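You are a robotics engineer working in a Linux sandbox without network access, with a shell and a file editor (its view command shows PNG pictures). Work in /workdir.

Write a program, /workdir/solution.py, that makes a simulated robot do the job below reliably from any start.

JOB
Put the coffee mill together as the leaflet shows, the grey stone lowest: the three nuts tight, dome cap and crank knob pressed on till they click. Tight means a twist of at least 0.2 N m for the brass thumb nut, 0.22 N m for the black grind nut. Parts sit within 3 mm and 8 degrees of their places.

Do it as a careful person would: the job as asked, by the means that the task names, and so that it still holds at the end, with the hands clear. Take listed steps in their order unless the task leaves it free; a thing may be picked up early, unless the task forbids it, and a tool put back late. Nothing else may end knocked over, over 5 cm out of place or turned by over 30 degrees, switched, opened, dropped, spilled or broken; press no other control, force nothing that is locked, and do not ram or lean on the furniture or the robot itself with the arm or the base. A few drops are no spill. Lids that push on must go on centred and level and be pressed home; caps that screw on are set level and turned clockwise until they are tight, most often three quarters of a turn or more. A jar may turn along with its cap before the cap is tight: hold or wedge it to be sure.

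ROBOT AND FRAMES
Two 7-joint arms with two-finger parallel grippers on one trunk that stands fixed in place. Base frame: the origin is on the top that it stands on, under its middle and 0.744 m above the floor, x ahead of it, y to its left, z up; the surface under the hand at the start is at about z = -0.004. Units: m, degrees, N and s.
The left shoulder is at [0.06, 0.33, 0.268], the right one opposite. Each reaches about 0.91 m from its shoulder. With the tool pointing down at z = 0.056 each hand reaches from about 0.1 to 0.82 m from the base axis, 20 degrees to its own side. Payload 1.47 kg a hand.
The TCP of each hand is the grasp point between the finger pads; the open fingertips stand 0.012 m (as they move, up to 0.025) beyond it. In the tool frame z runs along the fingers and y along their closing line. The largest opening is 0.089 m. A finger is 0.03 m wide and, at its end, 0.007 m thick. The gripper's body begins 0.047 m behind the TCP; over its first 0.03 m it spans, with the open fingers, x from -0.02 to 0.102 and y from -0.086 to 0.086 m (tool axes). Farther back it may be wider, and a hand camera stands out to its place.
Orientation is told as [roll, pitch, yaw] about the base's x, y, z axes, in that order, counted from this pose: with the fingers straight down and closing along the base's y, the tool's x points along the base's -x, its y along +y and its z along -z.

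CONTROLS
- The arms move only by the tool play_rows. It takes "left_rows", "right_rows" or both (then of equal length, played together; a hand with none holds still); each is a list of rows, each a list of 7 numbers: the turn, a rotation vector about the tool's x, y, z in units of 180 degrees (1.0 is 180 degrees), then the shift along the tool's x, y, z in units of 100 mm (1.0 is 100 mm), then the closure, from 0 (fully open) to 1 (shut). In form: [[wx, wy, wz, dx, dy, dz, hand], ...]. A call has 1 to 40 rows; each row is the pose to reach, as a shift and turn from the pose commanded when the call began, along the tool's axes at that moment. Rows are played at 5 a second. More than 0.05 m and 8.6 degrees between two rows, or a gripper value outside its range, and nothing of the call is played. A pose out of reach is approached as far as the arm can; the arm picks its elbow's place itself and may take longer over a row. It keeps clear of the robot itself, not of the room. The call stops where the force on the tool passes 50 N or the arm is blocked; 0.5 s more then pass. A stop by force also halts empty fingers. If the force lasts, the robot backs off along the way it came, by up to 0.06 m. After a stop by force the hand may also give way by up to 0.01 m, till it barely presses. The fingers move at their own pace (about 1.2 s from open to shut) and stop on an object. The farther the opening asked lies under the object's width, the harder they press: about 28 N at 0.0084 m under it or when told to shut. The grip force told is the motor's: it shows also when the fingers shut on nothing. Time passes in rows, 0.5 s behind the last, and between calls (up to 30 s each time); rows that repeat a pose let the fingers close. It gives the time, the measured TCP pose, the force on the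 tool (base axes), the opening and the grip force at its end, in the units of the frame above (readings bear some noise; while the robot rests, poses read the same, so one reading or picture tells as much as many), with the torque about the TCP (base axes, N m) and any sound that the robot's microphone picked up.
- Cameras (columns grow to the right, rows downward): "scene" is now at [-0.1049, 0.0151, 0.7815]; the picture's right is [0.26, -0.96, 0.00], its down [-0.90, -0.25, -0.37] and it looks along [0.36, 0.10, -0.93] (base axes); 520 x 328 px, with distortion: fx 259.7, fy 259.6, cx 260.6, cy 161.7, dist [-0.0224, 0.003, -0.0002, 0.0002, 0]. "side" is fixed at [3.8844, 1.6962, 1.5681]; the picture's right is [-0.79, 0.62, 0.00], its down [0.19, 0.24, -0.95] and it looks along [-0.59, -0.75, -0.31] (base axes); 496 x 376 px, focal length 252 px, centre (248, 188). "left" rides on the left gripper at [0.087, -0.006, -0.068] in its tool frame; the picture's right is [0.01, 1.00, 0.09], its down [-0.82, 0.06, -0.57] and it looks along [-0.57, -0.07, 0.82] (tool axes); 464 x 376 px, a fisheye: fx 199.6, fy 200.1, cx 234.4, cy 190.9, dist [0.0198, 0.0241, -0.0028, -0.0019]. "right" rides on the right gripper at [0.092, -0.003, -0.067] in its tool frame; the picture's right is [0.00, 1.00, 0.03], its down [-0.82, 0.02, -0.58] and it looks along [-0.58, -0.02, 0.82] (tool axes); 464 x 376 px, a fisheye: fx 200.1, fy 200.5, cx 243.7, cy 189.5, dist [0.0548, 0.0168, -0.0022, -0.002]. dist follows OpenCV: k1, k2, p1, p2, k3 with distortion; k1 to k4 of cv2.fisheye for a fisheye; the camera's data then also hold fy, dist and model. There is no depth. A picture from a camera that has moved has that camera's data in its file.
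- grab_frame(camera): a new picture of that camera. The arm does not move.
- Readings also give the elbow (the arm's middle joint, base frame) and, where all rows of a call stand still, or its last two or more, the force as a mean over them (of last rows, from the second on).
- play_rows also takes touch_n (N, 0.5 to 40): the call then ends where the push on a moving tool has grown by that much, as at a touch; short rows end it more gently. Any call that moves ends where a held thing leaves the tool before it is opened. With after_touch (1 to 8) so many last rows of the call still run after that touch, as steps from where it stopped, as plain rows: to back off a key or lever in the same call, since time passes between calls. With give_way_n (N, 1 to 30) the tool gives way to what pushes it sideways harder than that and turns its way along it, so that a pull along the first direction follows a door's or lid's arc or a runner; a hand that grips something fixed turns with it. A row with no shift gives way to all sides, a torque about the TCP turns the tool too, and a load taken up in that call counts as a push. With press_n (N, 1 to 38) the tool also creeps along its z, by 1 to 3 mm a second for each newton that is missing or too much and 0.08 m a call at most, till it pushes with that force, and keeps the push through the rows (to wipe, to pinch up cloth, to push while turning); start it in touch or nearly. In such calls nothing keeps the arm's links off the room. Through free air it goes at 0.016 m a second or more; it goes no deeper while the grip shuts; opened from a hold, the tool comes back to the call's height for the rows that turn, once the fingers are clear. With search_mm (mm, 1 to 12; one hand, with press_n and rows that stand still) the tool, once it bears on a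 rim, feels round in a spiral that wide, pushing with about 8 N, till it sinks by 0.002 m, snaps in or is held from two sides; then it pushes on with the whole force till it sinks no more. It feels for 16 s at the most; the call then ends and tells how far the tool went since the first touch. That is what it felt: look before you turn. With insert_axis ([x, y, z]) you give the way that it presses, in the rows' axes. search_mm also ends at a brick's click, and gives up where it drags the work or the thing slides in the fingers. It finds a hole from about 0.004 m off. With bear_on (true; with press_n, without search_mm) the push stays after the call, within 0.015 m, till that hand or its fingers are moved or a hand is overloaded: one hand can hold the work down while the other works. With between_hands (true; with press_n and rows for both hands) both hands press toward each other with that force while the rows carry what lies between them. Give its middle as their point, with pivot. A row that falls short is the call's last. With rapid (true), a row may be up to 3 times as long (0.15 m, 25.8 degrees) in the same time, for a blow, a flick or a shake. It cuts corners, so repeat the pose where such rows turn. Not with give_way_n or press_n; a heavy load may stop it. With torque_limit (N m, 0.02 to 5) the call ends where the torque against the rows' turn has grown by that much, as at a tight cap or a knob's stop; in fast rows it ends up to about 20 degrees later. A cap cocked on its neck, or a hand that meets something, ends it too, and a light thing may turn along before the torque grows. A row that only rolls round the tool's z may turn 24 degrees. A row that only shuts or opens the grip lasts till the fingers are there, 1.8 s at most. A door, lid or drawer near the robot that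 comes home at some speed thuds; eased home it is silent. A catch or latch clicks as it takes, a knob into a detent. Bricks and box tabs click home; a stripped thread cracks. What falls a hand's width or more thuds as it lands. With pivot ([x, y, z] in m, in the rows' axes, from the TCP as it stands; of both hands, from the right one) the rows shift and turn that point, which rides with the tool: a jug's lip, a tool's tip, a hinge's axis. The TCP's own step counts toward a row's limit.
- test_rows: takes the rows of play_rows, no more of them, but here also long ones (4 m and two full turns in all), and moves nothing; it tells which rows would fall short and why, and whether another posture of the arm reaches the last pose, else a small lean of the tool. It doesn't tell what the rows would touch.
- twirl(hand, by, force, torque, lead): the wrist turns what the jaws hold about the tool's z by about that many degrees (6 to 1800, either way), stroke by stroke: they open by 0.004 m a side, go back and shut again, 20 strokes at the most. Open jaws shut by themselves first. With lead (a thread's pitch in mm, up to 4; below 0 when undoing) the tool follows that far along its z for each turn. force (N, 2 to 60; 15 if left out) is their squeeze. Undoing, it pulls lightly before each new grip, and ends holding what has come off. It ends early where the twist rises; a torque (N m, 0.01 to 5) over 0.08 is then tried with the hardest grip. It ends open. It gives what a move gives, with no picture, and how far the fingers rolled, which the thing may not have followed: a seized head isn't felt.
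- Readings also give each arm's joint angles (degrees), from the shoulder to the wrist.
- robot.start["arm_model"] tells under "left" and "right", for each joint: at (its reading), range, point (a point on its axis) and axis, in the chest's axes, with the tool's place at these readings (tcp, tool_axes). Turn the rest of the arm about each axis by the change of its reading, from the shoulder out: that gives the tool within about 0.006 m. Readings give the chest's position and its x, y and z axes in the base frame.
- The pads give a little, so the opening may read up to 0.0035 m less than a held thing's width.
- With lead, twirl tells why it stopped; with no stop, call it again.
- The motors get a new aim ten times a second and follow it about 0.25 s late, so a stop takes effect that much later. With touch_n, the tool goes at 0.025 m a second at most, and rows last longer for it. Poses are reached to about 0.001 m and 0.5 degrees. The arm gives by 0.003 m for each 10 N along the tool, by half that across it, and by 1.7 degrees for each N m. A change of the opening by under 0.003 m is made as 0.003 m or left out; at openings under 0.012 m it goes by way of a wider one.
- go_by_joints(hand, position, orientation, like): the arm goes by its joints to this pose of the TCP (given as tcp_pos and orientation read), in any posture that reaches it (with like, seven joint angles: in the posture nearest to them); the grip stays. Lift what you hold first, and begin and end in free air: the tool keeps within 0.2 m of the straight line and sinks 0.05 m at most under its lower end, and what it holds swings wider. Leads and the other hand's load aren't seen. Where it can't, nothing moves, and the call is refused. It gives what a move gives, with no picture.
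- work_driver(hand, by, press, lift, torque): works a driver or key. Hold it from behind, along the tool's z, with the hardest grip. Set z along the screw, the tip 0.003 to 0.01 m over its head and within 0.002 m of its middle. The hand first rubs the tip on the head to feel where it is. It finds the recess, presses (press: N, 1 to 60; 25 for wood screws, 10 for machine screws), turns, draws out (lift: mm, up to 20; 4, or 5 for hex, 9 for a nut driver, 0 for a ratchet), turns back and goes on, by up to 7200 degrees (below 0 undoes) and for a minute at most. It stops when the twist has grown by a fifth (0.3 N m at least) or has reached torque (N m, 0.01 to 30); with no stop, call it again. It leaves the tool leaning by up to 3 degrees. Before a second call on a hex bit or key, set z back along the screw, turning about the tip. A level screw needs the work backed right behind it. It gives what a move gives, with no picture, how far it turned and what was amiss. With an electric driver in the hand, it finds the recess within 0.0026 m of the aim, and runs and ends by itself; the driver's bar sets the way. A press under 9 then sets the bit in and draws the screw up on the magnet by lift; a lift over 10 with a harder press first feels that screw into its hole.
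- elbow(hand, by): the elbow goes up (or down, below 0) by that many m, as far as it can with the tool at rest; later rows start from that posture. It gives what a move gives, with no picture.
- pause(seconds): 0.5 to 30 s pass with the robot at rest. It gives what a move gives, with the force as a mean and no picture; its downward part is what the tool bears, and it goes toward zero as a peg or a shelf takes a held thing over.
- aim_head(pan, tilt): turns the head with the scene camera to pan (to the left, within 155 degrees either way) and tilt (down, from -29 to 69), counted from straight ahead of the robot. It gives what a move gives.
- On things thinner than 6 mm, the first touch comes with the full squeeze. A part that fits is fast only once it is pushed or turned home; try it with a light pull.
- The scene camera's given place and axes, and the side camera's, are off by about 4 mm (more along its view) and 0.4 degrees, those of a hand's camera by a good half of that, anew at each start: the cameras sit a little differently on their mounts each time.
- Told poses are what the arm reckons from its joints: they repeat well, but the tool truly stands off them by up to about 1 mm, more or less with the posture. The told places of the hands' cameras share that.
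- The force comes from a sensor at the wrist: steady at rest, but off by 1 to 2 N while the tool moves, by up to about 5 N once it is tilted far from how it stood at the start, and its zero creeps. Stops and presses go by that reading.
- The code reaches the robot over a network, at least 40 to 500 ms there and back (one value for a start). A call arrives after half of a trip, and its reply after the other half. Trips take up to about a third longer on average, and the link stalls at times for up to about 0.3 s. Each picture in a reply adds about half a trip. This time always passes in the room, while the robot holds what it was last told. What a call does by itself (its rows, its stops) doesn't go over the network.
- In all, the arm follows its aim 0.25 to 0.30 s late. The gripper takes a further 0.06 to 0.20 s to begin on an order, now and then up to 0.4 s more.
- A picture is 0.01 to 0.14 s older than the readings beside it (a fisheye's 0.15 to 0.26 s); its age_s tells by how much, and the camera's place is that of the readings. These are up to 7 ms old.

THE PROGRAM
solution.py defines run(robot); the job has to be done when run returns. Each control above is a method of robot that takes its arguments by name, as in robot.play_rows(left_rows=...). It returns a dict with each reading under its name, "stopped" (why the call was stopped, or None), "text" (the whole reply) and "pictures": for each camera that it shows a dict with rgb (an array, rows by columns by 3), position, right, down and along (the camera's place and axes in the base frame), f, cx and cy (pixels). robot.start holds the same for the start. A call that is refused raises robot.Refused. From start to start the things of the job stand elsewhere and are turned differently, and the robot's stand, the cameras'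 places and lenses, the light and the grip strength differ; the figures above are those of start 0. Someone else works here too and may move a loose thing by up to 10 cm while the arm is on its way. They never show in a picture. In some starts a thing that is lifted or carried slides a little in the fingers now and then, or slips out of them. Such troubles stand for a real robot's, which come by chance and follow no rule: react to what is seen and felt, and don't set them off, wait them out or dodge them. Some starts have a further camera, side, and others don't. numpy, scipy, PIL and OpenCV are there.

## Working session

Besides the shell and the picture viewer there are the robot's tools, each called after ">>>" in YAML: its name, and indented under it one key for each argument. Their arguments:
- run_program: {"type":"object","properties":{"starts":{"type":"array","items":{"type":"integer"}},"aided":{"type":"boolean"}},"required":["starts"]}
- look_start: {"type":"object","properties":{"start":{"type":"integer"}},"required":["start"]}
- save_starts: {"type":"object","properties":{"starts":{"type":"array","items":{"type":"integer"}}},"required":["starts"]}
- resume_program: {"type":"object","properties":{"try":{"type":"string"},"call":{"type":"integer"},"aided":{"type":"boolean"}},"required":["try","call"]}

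Start 0 reads:
clock: 0.0
left_tcp_pos: [0.3857, 0.2563, 0.3374]
left_orientation: [0.0, 0.0, 0.1]
left_wrist_force: [0.0, 0.0, 0.0]
left_ft_torque: [0.0, 0.0, 0.0]
left_opening: 0.0888
left_grip_force: 0.2
left_joint angles: [73.5, -42.4, -41.1, 123.8, -26.3, 90.6, -139.5]
left_elbow: [0.045, 0.5011, 0.5108]
right_tcp_pos: [0.3196, -0.0249, 0.3662]
right_orientation: [0.0, -0.1, 0.1]
right_wrist_force: [0.0, 0.0, 0.0]
right_ft_torque: [0.0, 0.0, 0.0]
right_opening: 0.0888
right_grip_force: 0.1
right_joint angles: [112.7, -25.6, -48.9, 108.8, -19.0, 88.7, -112.9]
right_elbow: [0.1331, -0.403, 0.5469]
chest position: [-0.0001, 0.0, 0.268]
chest axes: [[1.0, 0.0003, 0.0], [-0.0003, 1.0, 0.0], [0.0, 0.0, 1.0]]
head pan, tilt: [15.3, 68.2]
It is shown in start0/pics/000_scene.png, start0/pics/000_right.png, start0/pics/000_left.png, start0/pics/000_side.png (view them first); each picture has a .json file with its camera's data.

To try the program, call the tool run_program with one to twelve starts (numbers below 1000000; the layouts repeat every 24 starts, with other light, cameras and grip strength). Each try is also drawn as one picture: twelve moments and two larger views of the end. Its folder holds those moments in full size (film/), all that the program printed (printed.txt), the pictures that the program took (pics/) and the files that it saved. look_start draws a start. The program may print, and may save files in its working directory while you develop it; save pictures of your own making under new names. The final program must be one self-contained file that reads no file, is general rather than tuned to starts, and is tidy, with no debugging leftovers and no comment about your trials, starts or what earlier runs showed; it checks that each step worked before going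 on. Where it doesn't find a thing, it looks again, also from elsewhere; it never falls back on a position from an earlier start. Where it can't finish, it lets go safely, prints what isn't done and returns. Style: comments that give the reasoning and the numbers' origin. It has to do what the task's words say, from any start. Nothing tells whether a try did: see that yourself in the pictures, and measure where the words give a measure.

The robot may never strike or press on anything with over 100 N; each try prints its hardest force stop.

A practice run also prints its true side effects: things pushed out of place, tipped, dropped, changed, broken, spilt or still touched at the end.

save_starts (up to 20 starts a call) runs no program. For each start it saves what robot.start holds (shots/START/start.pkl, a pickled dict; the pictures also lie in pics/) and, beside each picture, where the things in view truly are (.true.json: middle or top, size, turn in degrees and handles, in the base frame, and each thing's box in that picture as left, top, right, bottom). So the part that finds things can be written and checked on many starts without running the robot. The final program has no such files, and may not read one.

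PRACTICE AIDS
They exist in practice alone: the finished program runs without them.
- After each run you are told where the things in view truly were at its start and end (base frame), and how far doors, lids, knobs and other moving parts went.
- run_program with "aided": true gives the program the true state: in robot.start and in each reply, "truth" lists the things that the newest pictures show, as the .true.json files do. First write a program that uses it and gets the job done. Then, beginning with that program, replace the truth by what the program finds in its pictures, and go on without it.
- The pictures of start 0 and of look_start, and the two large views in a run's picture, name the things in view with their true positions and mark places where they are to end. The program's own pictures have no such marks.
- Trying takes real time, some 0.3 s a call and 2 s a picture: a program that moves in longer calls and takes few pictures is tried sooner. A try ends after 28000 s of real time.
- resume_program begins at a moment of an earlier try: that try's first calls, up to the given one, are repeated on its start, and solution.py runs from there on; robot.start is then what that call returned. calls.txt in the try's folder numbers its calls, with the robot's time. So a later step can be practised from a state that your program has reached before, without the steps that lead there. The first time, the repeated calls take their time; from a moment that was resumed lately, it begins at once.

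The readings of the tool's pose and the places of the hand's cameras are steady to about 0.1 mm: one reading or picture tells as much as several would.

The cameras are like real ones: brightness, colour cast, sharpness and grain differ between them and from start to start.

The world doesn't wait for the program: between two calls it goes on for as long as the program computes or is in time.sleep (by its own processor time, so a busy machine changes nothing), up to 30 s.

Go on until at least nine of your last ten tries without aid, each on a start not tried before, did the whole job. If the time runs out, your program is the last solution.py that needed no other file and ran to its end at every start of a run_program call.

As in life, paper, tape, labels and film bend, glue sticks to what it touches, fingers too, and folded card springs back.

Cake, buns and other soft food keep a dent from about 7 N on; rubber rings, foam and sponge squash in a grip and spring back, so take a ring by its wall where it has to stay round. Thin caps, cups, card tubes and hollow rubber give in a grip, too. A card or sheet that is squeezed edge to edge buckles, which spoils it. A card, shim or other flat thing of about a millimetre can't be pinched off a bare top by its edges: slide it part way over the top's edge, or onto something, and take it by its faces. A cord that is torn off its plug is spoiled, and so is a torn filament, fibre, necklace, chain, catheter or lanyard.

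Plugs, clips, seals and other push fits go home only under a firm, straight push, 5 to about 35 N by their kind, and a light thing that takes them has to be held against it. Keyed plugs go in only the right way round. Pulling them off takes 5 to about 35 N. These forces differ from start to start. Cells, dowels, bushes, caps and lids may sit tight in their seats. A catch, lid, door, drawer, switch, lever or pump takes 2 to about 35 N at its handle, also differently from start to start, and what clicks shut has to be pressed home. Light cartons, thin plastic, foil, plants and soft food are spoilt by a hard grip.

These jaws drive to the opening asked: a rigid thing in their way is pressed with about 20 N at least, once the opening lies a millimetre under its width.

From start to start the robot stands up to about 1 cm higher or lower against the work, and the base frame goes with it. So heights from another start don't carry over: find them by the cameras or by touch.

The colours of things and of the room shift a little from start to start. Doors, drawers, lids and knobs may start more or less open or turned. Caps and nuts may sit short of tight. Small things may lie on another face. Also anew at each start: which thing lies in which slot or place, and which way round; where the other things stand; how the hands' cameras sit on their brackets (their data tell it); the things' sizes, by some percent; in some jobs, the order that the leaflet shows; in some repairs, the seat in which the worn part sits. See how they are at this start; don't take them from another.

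```bash
cd /workdir; ls -laR . | head -50; cat start0/pics/*.json; nproc; free -g; python3 -c "import cv2, scipy, numpy; print(cv2.__version__, scipy.__version__, numpy.__version__)"
```

```text
.:
total 16
drwxr-xr-x  4 agent agent 4096 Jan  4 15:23 .
drwxr-xr-x 22 root  root  4096 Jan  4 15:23 ..
drwxr-xr-x  2 agent agent 4096 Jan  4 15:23 pics
drwxr-xr-x  3 agent agent 4096 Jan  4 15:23 start0

./pics:
total 8
drwxr-xr-x 2 agent agent 4096 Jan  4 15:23 .
drwxr-xr-x 4 agent agent 4096 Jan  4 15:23 ..

./start0:
total 12
drwxr-xr-x 3 agent agent 4096 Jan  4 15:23 .
drwxr-xr-x 4 agent agent 4096 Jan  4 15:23 ..
drwxr-xr-x 2 agent agent 4096 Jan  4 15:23 pics

./start0/pics:
total 1228
drwxr-xr-x 2 agent agent   4096 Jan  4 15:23 .
drwxr-xr-x 3 agent agent   4096 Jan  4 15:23 ..
-rw-r--r-- 1 agent agent    274 Jan  1  1970 000_left.json
-rw-r--r-- 1 agent agent 286651 Jan  1  1970 000_left.png
-rw-r--r-- 1 agent agent    274 Jan  1  1970 000_right.json
-rw-r--r-- 1 agent agent 290412 Jan  1  1970 000_right.png
-rw-r--r-- 1 agent agent    275 Jan  1  1970 000_scene.json
-rw-r--r-- 1 agent agent 283167 Jan  1  1970 000_scene.png
-rw-r--r-- 1 agent agent    194 Jan  1  1970 000_side.json
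-rw-r--r-- 1 agent agent 366671 Jan  1  1970 000_side.png
{"position": [0.2984, 0.252, 0.4067], "right": [-0.014, 0.996, -0.0881], "down": [0.8187, 0.0621, 0.5709], "along": [0.5741, -0.0641, -0.8163], "f": 199.6, "cx": 234.4, "cy": 190.9, "fy": 200.1, "dist": [0.0198, 0.0241, -0.0028, -0.0019], "model": "fisheye", "age_s": 0.218}{"position": [0.2267, -0.0283, 0.4344], "right": [-0.005, 0.9995, -0.031], "down": [0.8157, 0.022, 0.5782], "along": [0.5785, -0.0224, -0.8154], "f": 200.1, "cx": 243.7, "cy": 189.5, "fy": 200.5, "dist": [0.0548, 0.0168, -0.0022, -0.002], "model": "fisheye", "age_s": 0.239}{"position": [-0.1049, 0.0151, 0.7815], "right": [0.2649, -0.9643, 0.0], "down": [-0.8954, -0.246, -0.3712], "along": [0.358, 0.0984, -0.9285], "f": 259.7, "cx": 260.6, "cy": 161.7, "fy": 259.6, "dist": [-0.0224, 0.003, -0.0002, 0.0002, 0], "model": "radial", "age_s": 0.038}{"position": [3.8844, 1.6962, 1.5681], "right": [-0.785, 0.6195, 0.0], "down": [0.189, 0.2395, -0.9523], "along": [-0.59, -0.7475, -0.3051], "f": 252.3, "cx": 248.0, "cy": 188.0, "age_s": 0.077}2
               total        used        free      shared  buff/cache   available
Mem:               3           0           3           0           0           3
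Swap:              0           0           0
4.12.0 1.16.1 2.3.5
```

View /workdir/start0/pics/000_scene.png

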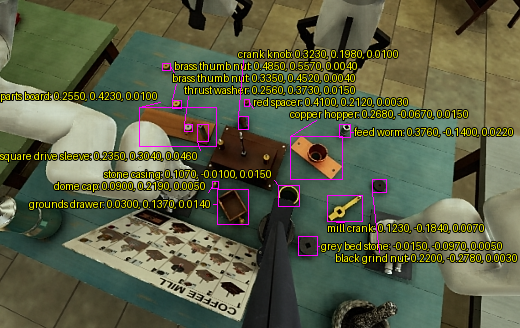

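View /workdir/start0/pics/000_right.png

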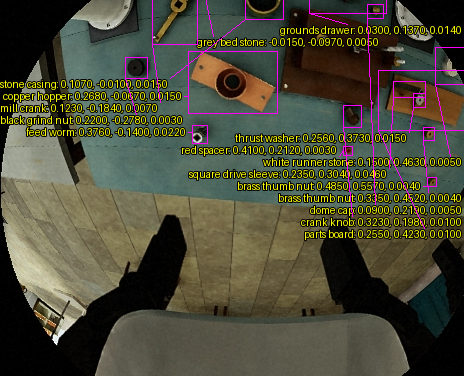

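View /workdir/start0/pics/000_left.png

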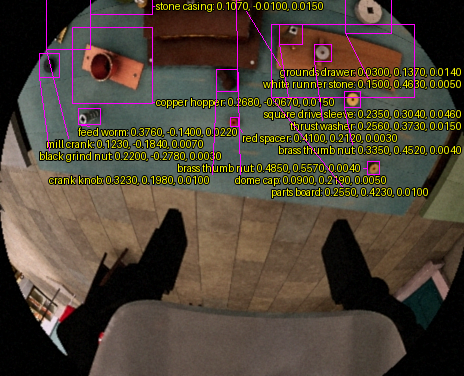

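View /workdir/start0/pics/000_side.png

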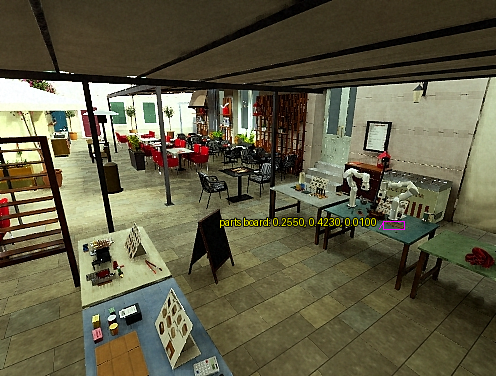

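>>> save_starts:
  starts: [0,1,2,3,4,5,6,7,8,9,10,11,12,13,14,15,16,17,18,19]

```text
shots/0: start.pkl, pics/000_scene.true.json, pics/000_right.true.json, pics/000_left.true.json, pics/000_side.true.json
shots/1: start.pkl, pics/000_scene.true.json, pics/000_right.true.json, pics/000_left.true.json, pics/000_side.true.json
shots/2: start.pkl, pics/000_scene.true.json, pics/000_right.true.json, pics/000_left.true.json, pics/000_side.true.json
shots/3: start.pkl, pics/000_scene.true.json, pics/000_right.true.json, pics/000_left.true.json, pics/000_side.true.json
shots/4: start.pkl, pics/000_scene.true.json, pics/000_right.true.json, pics/000_left.true.json
shots/5: start.pkl, pics/000_scene.true.json, pics/000_right.true.json, pics/000_left.true.json
shots/6: start.pkl, pics/000_scene.true.json, pics/000_right.true.json, pics/000_left.true.json
shots/7: start.pkl, pics/000_scene.true.json, pics/000_right.true.json, pics/000_left.true.json
shots/8: start.pkl, pics/000_scene.true.json, pics/000_right.true.json, pics/000_left.true.json
shots/9: start.pkl, pics/000_scene.true.json, pics/000_right.true.json, pics/000_left.true.json
shots/10: start.pkl, pics/000_scene.true.json, pics/000_right.true.json, pics/000_left.true.json
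shots/11: start.pkl, pics/000_scene.true.json, pics/000_right.true.json, pics/000_left.true.json
shots/12: start.pkl, pics/000_scene.true.json, pics/000_right.true.json, pics/000_left.true.json
shots/13: start.pkl, pics/000_scene.true.json, pics/000_right.true.json, pics/000_left.true.json
shots/14: start.pkl, pics/000_scene.true.json, pics/000_right.true.json, pics/000_left.true.json
shots/15: start.pkl, pics/000_scene.true.json, pics/000_right.true.json, pics/000_left.true.json
shots/16: start.pkl, pics/000_scene.true.json, pics/000_right.true.json, pics/000_left.true.json
shots/17: start.pkl, pics/000_scene.true.json, pics/000_right.true.json, pics/000_left.true.json, pics/000_side.true.json
shots/18: start.pkl, pics/000_scene.true.json, pics/000_right.true.json, pics/000_left.true.json
shots/19: start.pkl, pics/000_scene.true.json, pics/000_right.true.json, pics/000_left.true.json, pics/000_side.true.json
```

```bash
cd /workdir; ls -R shots/0; cat shots/0/pics/000_scene.true.json; echo; cat shots/0/pics/000_left.true.json; python3 -c "
import pickle
s=pickle.load(open('shots/0/start.pkl','rb'))
for k,v in s.items():
    if k=='pictures':
        for c,p in v.items(): print(c,{a:(b.shape if a=='rgb' else b) for a,b in p.items()})
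    else: print(k,repr(v))
"
```

```text
shots/0:
pics
start.pkl

shots/0/pics:
000_left.json
000_left.png
000_left.true.json
000_right.json
000_right.png
000_right.true.json
000_scene.json
000_scene.png
000_scene.true.json
000_side.json
000_side.png
000_side.true.json
{"time_s": 0.0, "things": [{"name": "grounds drawer", "centre": [0.03, 0.137, 0.014], "size": [0.059, 0.102, 0.035], "yaw": -44.0, "tilt": 0, "foot_top_z": [-0.004, 0.031], "box": [217, 189, 248, 224]}, {"name": "grey bed stone", "centre": [-0.015, -0.097, 0.005], "size": [0.051, 0.051, 0.017], "yaw": 36.0, "tilt": 0, "foot_top_z": [-0.004, 0.013], "box": [298, 236, 317, 255]}, {"name": "white runner stone", "centre": [0.15, 0.463, 0.005], "size": [0.051, 0.051, 0.017], "yaw": -73.0, "tilt": 0, "foot_top_z": [-0.004, 0.013]}, {"name": "square drive sleeve", "centre": [0.235, 0.304, 0.046], "size": [0.013, 0.013, 0.082], "yaw": 166.0, "tilt": 0, "foot_top_z": [0.005, 0.087], "box": [197, 124, 208, 141]}, {"name": "stone casing", "centre": [0.107, -0.01, 0.015], "size": [0.06, 0.06, 0.038], "yaw": 44.0, "tilt": 0, "foot_top_z": [-0.004, 0.034], "box": [278, 185, 299, 206]}, {"name": "copper hopper", "centre": [0.268, -0.067, 0.015], "size": [0.169, 0.06, 0.038], "yaw": -117.0, "tilt": 0, "foot_top_z": [-0.004, 0.034], "box": [290, 136, 342, 179]}, {"name": "feed worm", "centre": [0.376, -0.14, 0.022], "size": [0.022, 0.022, 0.051], "yaw": -53.0, "tilt": 0, "foot_top_z": [-0.004, 0.047], "box": [339, 124, 350, 137]}, {"name": "mill crank", "centre": [0.123, -0.184, 0.007], "size": [0.126, 0.032, 0.022], "yaw": -41.0, "tilt": 0, "foot_top_z": [-0.004, 0.018], "box": [327, 195, 362, 221]}, {"name": "thrust washer", "centre": [0.256, 0.373, 0.015], "size": [0.025, 0.025, 0.003], "yaw": 87.0, "tilt": 0, "foot_top_z":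 [0.013, 0.016], "box": [184, 124, 192, 131]}, {"name": "red spacer", "centre": [0.41, 0.212, 0.003], "size": [0.017, 0.017, 0.013], "yaw": 33.0, "tilt": 0, "foot_top_z": [-0.004, 0.009], "box": [244, 99, 249, 106]}, {"name": "brass thumb nut", "centre": [0.485, 0.557, 0.004], "size": [0.026, 0.026, 0.016], "yaw": 91.0, "tilt": 0, "foot_top_z": [-0.004, 0.012], "box": [162, 63, 170, 70]}, {"name": "brass thumb nut", "centre": [0.335, 0.452, 0.004], "size": [0.026, 0.026, 0.016], "yaw": 96.0, "tilt": 0, "foot_top_z": [-0.004, 0.012], "box": [172, 100, 181, 108]}, {"name": "black grind nut", "centre": [0.22, -0.278, 0.003], "size": [0.038, 0.038, 0.014], "yaw": -83.0, "tilt": 0, "foot_top_z": [-0.004, 0.01], "box": [372, 179, 386, 192]}, {"name": "dome cap", "centre": [0.09, 0.219, 0.005], "size": [0.017, 0.017, 0.017], "yaw": 165.0, "tilt": 0, "foot_top_z": [-0.004, 0.013], "box": [212, 181, 218, 188]}, {"name": "crank knob", "centre": [0.323, 0.198, 0.01], "size": [0.03, 0.03, 0.04], "yaw": -141.0, "tilt": 78, "foot_top_z": [-0.009, 0.029], "box": [238, 116, 248, 129]}, {"name": "parts board", "centre": [0.255, 0.423, 0.01], "size": [0.265, 0.085, 0.028], "yaw": 90.0, "tilt": 0, "foot_top_z": [-0.004, 0.024], "box": [139, 107, 216, 146]}]}
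{"time_s": 0.0, "things": [{"name": "grounds drawer", "centre": [0.03, 0.137, 0.014], "size": [0.059, 0.102, 0.035], "yaw": -44.0, "tilt": 0, "foot_top_z": [-0.004, 0.031], "box": [185, -48, 219, -33]}, {"name": "grey bed stone", "centre": [-0.015, -0.097, 0.005], "size": [0.051, 0.051, 0.017], "yaw": 36.0, "tilt": 0, "foot_top_z": [-0.004, 0.013]}, {"name": "white runner stone", "centre": [0.15, 0.463, 0.005], "size": [0.051, 0.051, 0.017], "yaw": -73.0, "tilt": 0, "foot_top_z": [-0.004, 0.013], "box": [345, -10, 391, 33]}, {"name": "square drive sleeve", "centre": [0.235, 0.304, 0.046], "size": [0.013, 0.013, 0.082], "yaw": 166.0, "tilt": 0, "foot_top_z": [0.005, 0.087], "box": [279, 24, 302, 44]}, {"name": "stone casing", "centre": [0.107, -0.01, 0.015], "size": [0.06, 0.06, 0.038], "yaw": 44.0, "tilt": 0, "foot_top_z": [-0.004, 0.034], "box": [90, -38, 152, 14]}, {"name": "copper hopper", "centre": [0.268, -0.067, 0.015], "size": [0.169, 0.06, 0.038], "yaw": -117.0, "tilt": 0, "foot_top_z": [-0.004, 0.034], "box": [72, 27, 152, 103]}, {"name": "feed worm", "centre": [0.376, -0.14, 0.022], "size": [0.022, 0.022, 0.051], "yaw": -53.0, "tilt": 0, "foot_top_z": [-0.004, 0.047], "box": [78, 108, 100, 124]}, {"name": "mill crank", "centre": [0.123, -0.184, 0.007], "size": [0.126, 0.032, 0.022], "yaw": -41.0, "tilt": 0, "foot_top_z": [-0.004, 0.018], "box": [46, -13, 90, 49]}, {"name": "thrust washer", "centre": [0.256, 0.373, 0.015], "size": [0.025, 0.025, 0.003], "yaw": 87.0, "tilt": 0, "foot_top_z": [0.013, 0.016], "box": [314, 44, 331, 61]}, {"name": "red spacer", "centre": [0.41, 0.212, 0.003], "size": [0.017, 0.017, 0.013], "yaw": 33.0, "tilt": 0, "foot_top_z": [-0.004, 0.009], "box": [230, 117, 238, 126]}, {"name": "brass thumb nut", "centre": [0.485, 0.557, 0.004],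 "size": [0.026, 0.026, 0.016], "yaw": 91.0, "tilt": 0, "foot_top_z": [-0.004, 0.012], "box": [367, 161, 379, 174]}, {"name": "brass thumb nut", "centre": [0.335, 0.452, 0.004], "size": [0.026, 0.026, 0.016], "yaw": 96.0, "tilt": 0, "foot_top_z": [-0.004, 0.012], "box": [344, 91, 360, 107]}, {"name": "black grind nut", "centre": [0.22, -0.278, 0.003], "size": [0.038, 0.038, 0.014], "yaw": -83.0, "tilt": 0, "foot_top_z": [-0.004, 0.01], "box": [39, 53, 59, 77]}, {"name": "dome cap", "centre": [0.09, 0.219, 0.005], "size": [0.017, 0.017, 0.017], "yaw": 165.0, "tilt": 0, "foot_top_z": [-0.004, 0.013], "box": [235, -42, 245, -31]}, {"name": "crank knob", "centre": [0.323, 0.198, 0.01], "size": [0.03, 0.03, 0.04], "yaw": -141.0, "tilt": 78, "foot_top_z": [-0.009, 0.029], "box": [216, 69, 237, 91]}, {"name": "parts board", "centre": [0.255, 0.423, 0.01], "size": [0.265, 0.085, 0.028], "yaw": 90.0, "tilt": 0, "foot_top_z": [-0.004, 0.024], "box": [271, 24, 414, 97]}]}stopped None
text 'clock: 0.0\nleft_tcp_pos: [0.3857, 0.2563, 0.3374]\nleft_orientation: [0.0, 0.0, 0.1]\nleft_wrist_force: [0.0, 0.0, 0.0]\nleft_ft_torque: [0.0, 0.0, 0.0]\nleft_opening: 0.0888\nleft_grip_force: 0.2\nleft_joint angles: [73.5, -42.4, -41.1, 123.8, -26.3, 90.6, -139.5]\nleft_elbow: [0.045, 0.5011, 0.5108]\nright_tcp_pos: [0.3196, -0.0249, 0.3662]\nright_orientation: [0.0, -0.1, 0.1]\nright_wrist_force: [0.0, 0.0, 0.0]\nright_ft_torque: [0.0, 0.0, 0.0]\nright_opening: 0.0888\nright_grip_force: 0.1\nright_joint angles: [112.7, -25.6, -48.9, 108.8, -19.0, 88.7, -112.9]\nright_elbow: [0.1331, -0.403, 0.5469]\nchest position: [-0.0001, 0.0, 0.268]\nchest axes: [[1.0, 0.0003, 0.0], [-0.0003, 1.0, 0.0], [0.0, 0.0, 1.0]]\nhead pan, tilt: [15.3, 68.2]'
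clock 0.0
left_tcp_pos [0.3857, 0.2563, 0.3374]
left_orientation [0.0, 0.0, 0.1]
left_wrist_force [0.0, 0.0, 0.0]
left_ft_torque [0.0, 0.0, 0.0]
left_opening 0.0888
left_grip_force 0.2
left_joint angles [73.5, -42.4, -41.1, 123.8, -26.3, 90.6, -139.5]
left_elbow [0.045, 0.5011, 0.5108]
right_tcp_pos [0.3196, -0.0249, 0.3662]
right_orientation [0.0, -0.1, 0.1]
right_wrist_force [0.0, 0.0, 0.0]
right_ft_torque [0.0, 0.0, 0.0]
right_opening 0.0888
right_grip_force 0.1
right_joint angles [112.7, -25.6, -48.9, 108.8, -19.0, 88.7, -112.9]
right_elbow [0.1331, -0.403, 0.5469]
chest position [-0.0001, 0.0, 0.268]
chest axes [[1.0, 0.0003, 0.0], [-0.0003, 1.0, 0.0], [0.0, 0.0, 1.0]]
head pan, tilt [15.3, 68.2]
scene {'position': array([-0.1049,  0.0151,  0.7815]), 'right': array([ 0.2649, -0.9643,  0.    ]), 'down': array([-0.8954, -0.246 , -0.3712]), 'along': array([ 0.358 ,  0.0984, -0.9285]), 'f': 259.7, 'cx': 260.6, 'cy': 161.7, 'fy': 259.6, 'dist': array([-0.0224,  0.003 , -0.0002,  0.0002,  0.    ]), 'model': 'radial', 'age_s': 0.038, 'rgb': (328, 520, 3)}
right {'position': array([ 0.2267, -0.0283,  0.4344]), 'right': array([-0.005 ,  0.9995, -0.031 ]), 'down': array([0.8157, 0.022 , 0.5782]), 'along': array([ 0.5785, -0.0224, -0.8154]), 'f': 200.1, 'cx': 243.7, 'cy': 189.5, 'fy': 200.5, 'dist': array([ 0.0548,  0.0168, -0.0022, -0.002 ]), 'model': 'fisheye', 'age_s': 0.239, 'rgb': (376, 464, 3)}
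left {'position': array([0.2984, 0.252 , 0.4067]), 'right': array([-0.014 ,  0.996 , -0.0881]), 'down': array([0.8187, 0.0621, 0.5709]), 'along': array([ 0.5741, -0.0641, -0.8163]), 'f': 199.6, 'cx': 234.4, 'cy': 190.9, 'fy': 200.1, 'dist': array([ 0.0198,  0.0241, -0.0028, -0.0019]), 'model': 'fisheye', 'age_s': 0.218, 'rgb': (376, 464, 3)}
side {'position': array([3.8844, 1.6962, 1.5681]), 'right': array([-0.785 ,  0.6195,  0.    ]), 'down': array([ 0.189 ,  0.2395, -0.9523]), 'along': array([-0.59  , -0.7475, -0.3051]), 'f': 252.3, 'cx': 248.0, 'cy': 188.0, 'age_s': 0.077, 'rgb': (376, 496, 3)}
arm_model {'left': {'at': [73.54, -42.36, -41.07, 123.82, -26.3, 90.58, -139.48], 'range': [[-175.0, 175.0], [-116.0, 118.0], [-175.0, 175.0], [-3.0, 181.0], [-175.0, 175.0], [-95.0, 178.0], [-175.0, 175.0]], 'point': [[0.06, 0.33, 0.0], [0.06, 0.33, 0.0], [0.0041, 0.5193, 0.2165], [0.0454, 0.5011, 0.2432], [0.3277, 0.3054, 0.3164], [0.3277, 0.3054, 0.3164], [0.3856, 0.2561, 0.2194]], 'axis': [[0.0, 0.0, -1.0], [0.959, 0.2834, 0.0], [0.1909, -0.6462, -0.7389], [0.5855, 0.6792, -0.4427], [-0.7608, 0.6489, -0.0107], [0.6489, 0.7609, 0.0005], [-0.0008, 0.0, 1.0]], 'slides': [False, False, False, False, False, False, False], 'tcp': [0.3857, 0.2561, 0.0696], 'tool_axes': [[-1.0, -0.0011, -0.0008], [-0.0011, 1.0, 0.0], [0.0008, 0.0, -1.0]]}, 'right': {'at': [112.7, -25.55, -48.88, 108.77, -19.01, 88.7, -112.86], 'range': [[-175.0, 175.0], [-116.0, 118.0], [-175.0, 175.0], [-3.0, 181.0], [-175.0, 175.0], [-95.0, 178.0], [-175.0, 175.0]], 'point': [[0.06, -0.33, 0.0], [0.06, -0.33, 0.0], [0.1088, -0.4466, 0.2644], [0.1332, -0.4026, 0.2793], [0.2899, -0.0953, 0.3451], [0.2899, -0.0953, 0.3451], [0.3195, -0.0252, 0.2482]], 'axis': [[0.0, 0.0, 1.0], [-0.9226, -0.3858, 0.0], [0.1664, -0.3979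, 0.9022], [-0.8689, 0.3733, 0.3249], [0.3878, 0.9215, -0.0217], [-0.9217, 0.3878, -0.0007], [0.0011, 0.0006, -1.0]], 'slides': [False, False, False, False, False, False, False], 'tcp': [0.3196, -0.0251, 0.0984], 'tool_axes': [[-1.0, -0.0006, -0.0011], [-0.0006, 1.0, 0.0006], [0.0011, 0.0006, -1.0]]}}
```

>>> save_starts:
  starts: [20,21,22,23]

```text
shots/20: start.pkl, pics/000_scene.true.json, pics/000_right.true.json, pics/000_left.true.json, pics/000_side.true.json
shots/21: start.pkl, pics/000_scene.true.json, pics/000_right.true.json, pics/000_left.true.json, pics/000_side.true.json
shots/22: start.pkl, pics/000_scene.true.json, pics/000_right.true.json, pics/000_left.true.json
shots/23: start.pkl, pics/000_scene.true.json, pics/000_right.true.json, pics/000_left.true.json
```

```bash
cd /workdir; mkdir -p v; python3 -c "
import cv2
im=cv2.imread('shots/0/pics/000_scene.png')
cv2.imwrite('v/a.png',cv2.resize(im,None,fx=3,fy=3,interpolation=cv2.INTER_CUBIC))
import numpy as np
for g in range(4):
    ims=[cv2.imread(f'shots/{i}/pics/000_scene.png') for i in range(g*6,g*6+6)]
    print([i.shape for i in ims])
    ims=[cv2.resize(i,(780,492),interpolation=cv2.INTER_CUBIC) for i in ims]
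    cv2.imwrite(f'v/g{g}.png',np.vstack([np.hstack(ims[k:k+2]) for k in (0,2,4)]))
"
```

```text
[(328, 520, 3), (328, 520, 3), (328, 520, 3), (328, 520, 3), (328, 520, 3), (328, 520, 3)]
[(328, 520, 3), (328, 520, 3), (328, 520, 3), (328, 520, 3), (328, 520, 3), (328, 520, 3)]
[(328, 520, 3), (328, 520, 3), (328, 520, 3), (328, 520, 3), (328, 520, 3), (328, 520, 3)]
[(328, 520, 3), (328, 520, 3), (328, 520, 3), (328, 520, 3), (328, 520, 3), (328, 520, 3)]
```

View /workdir/v/a.png

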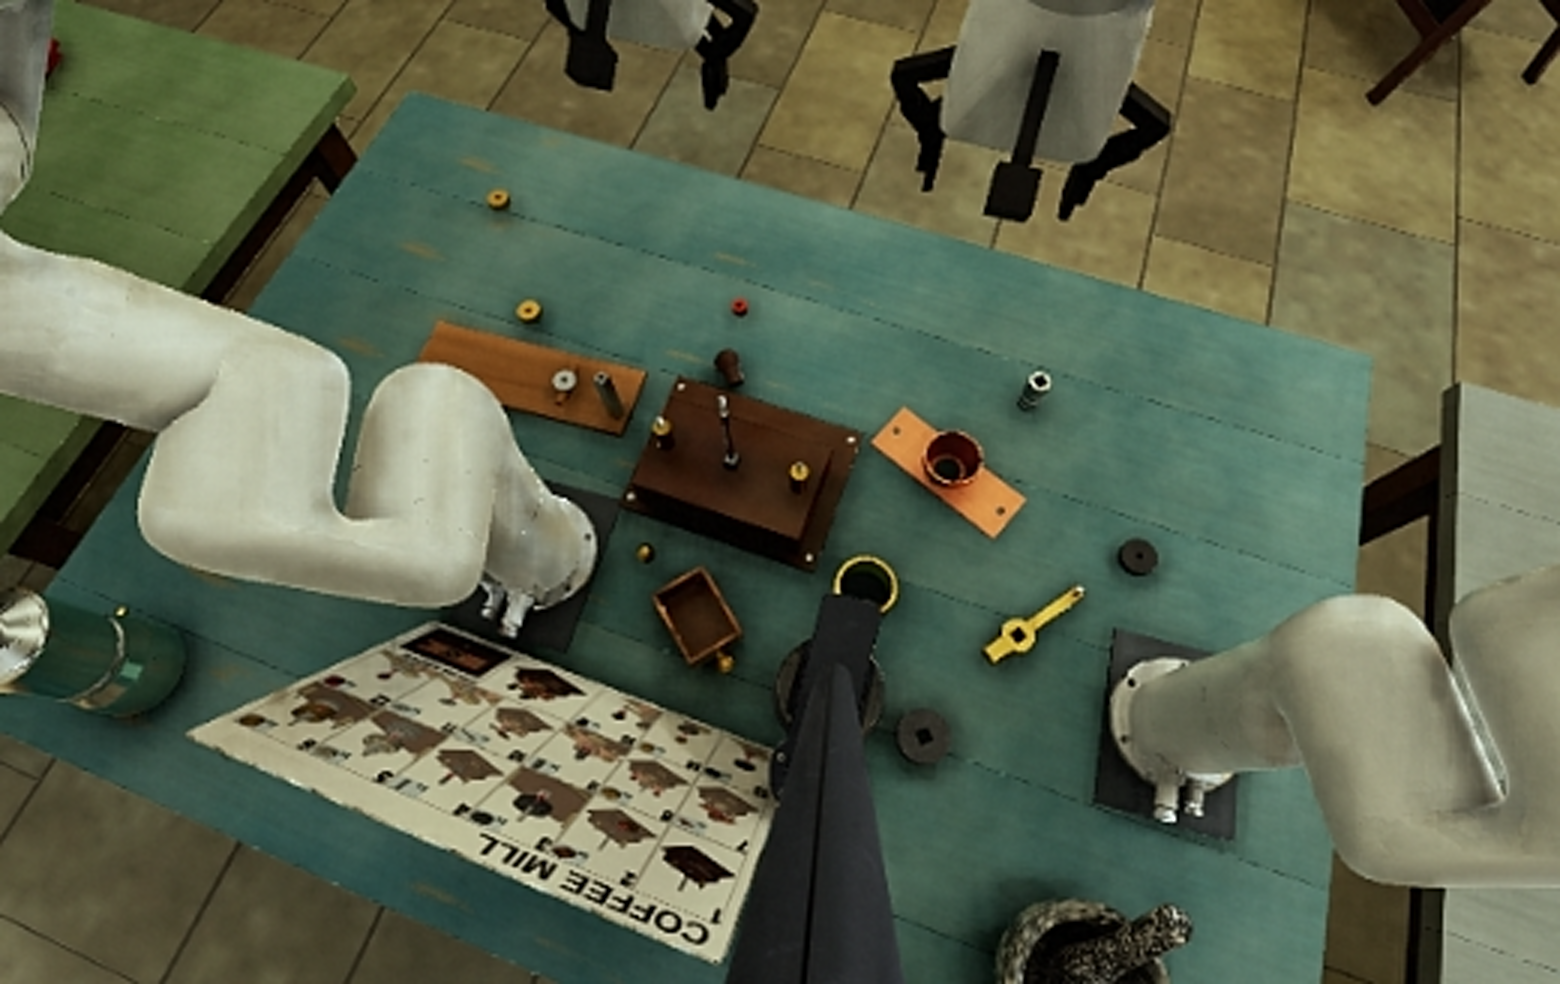

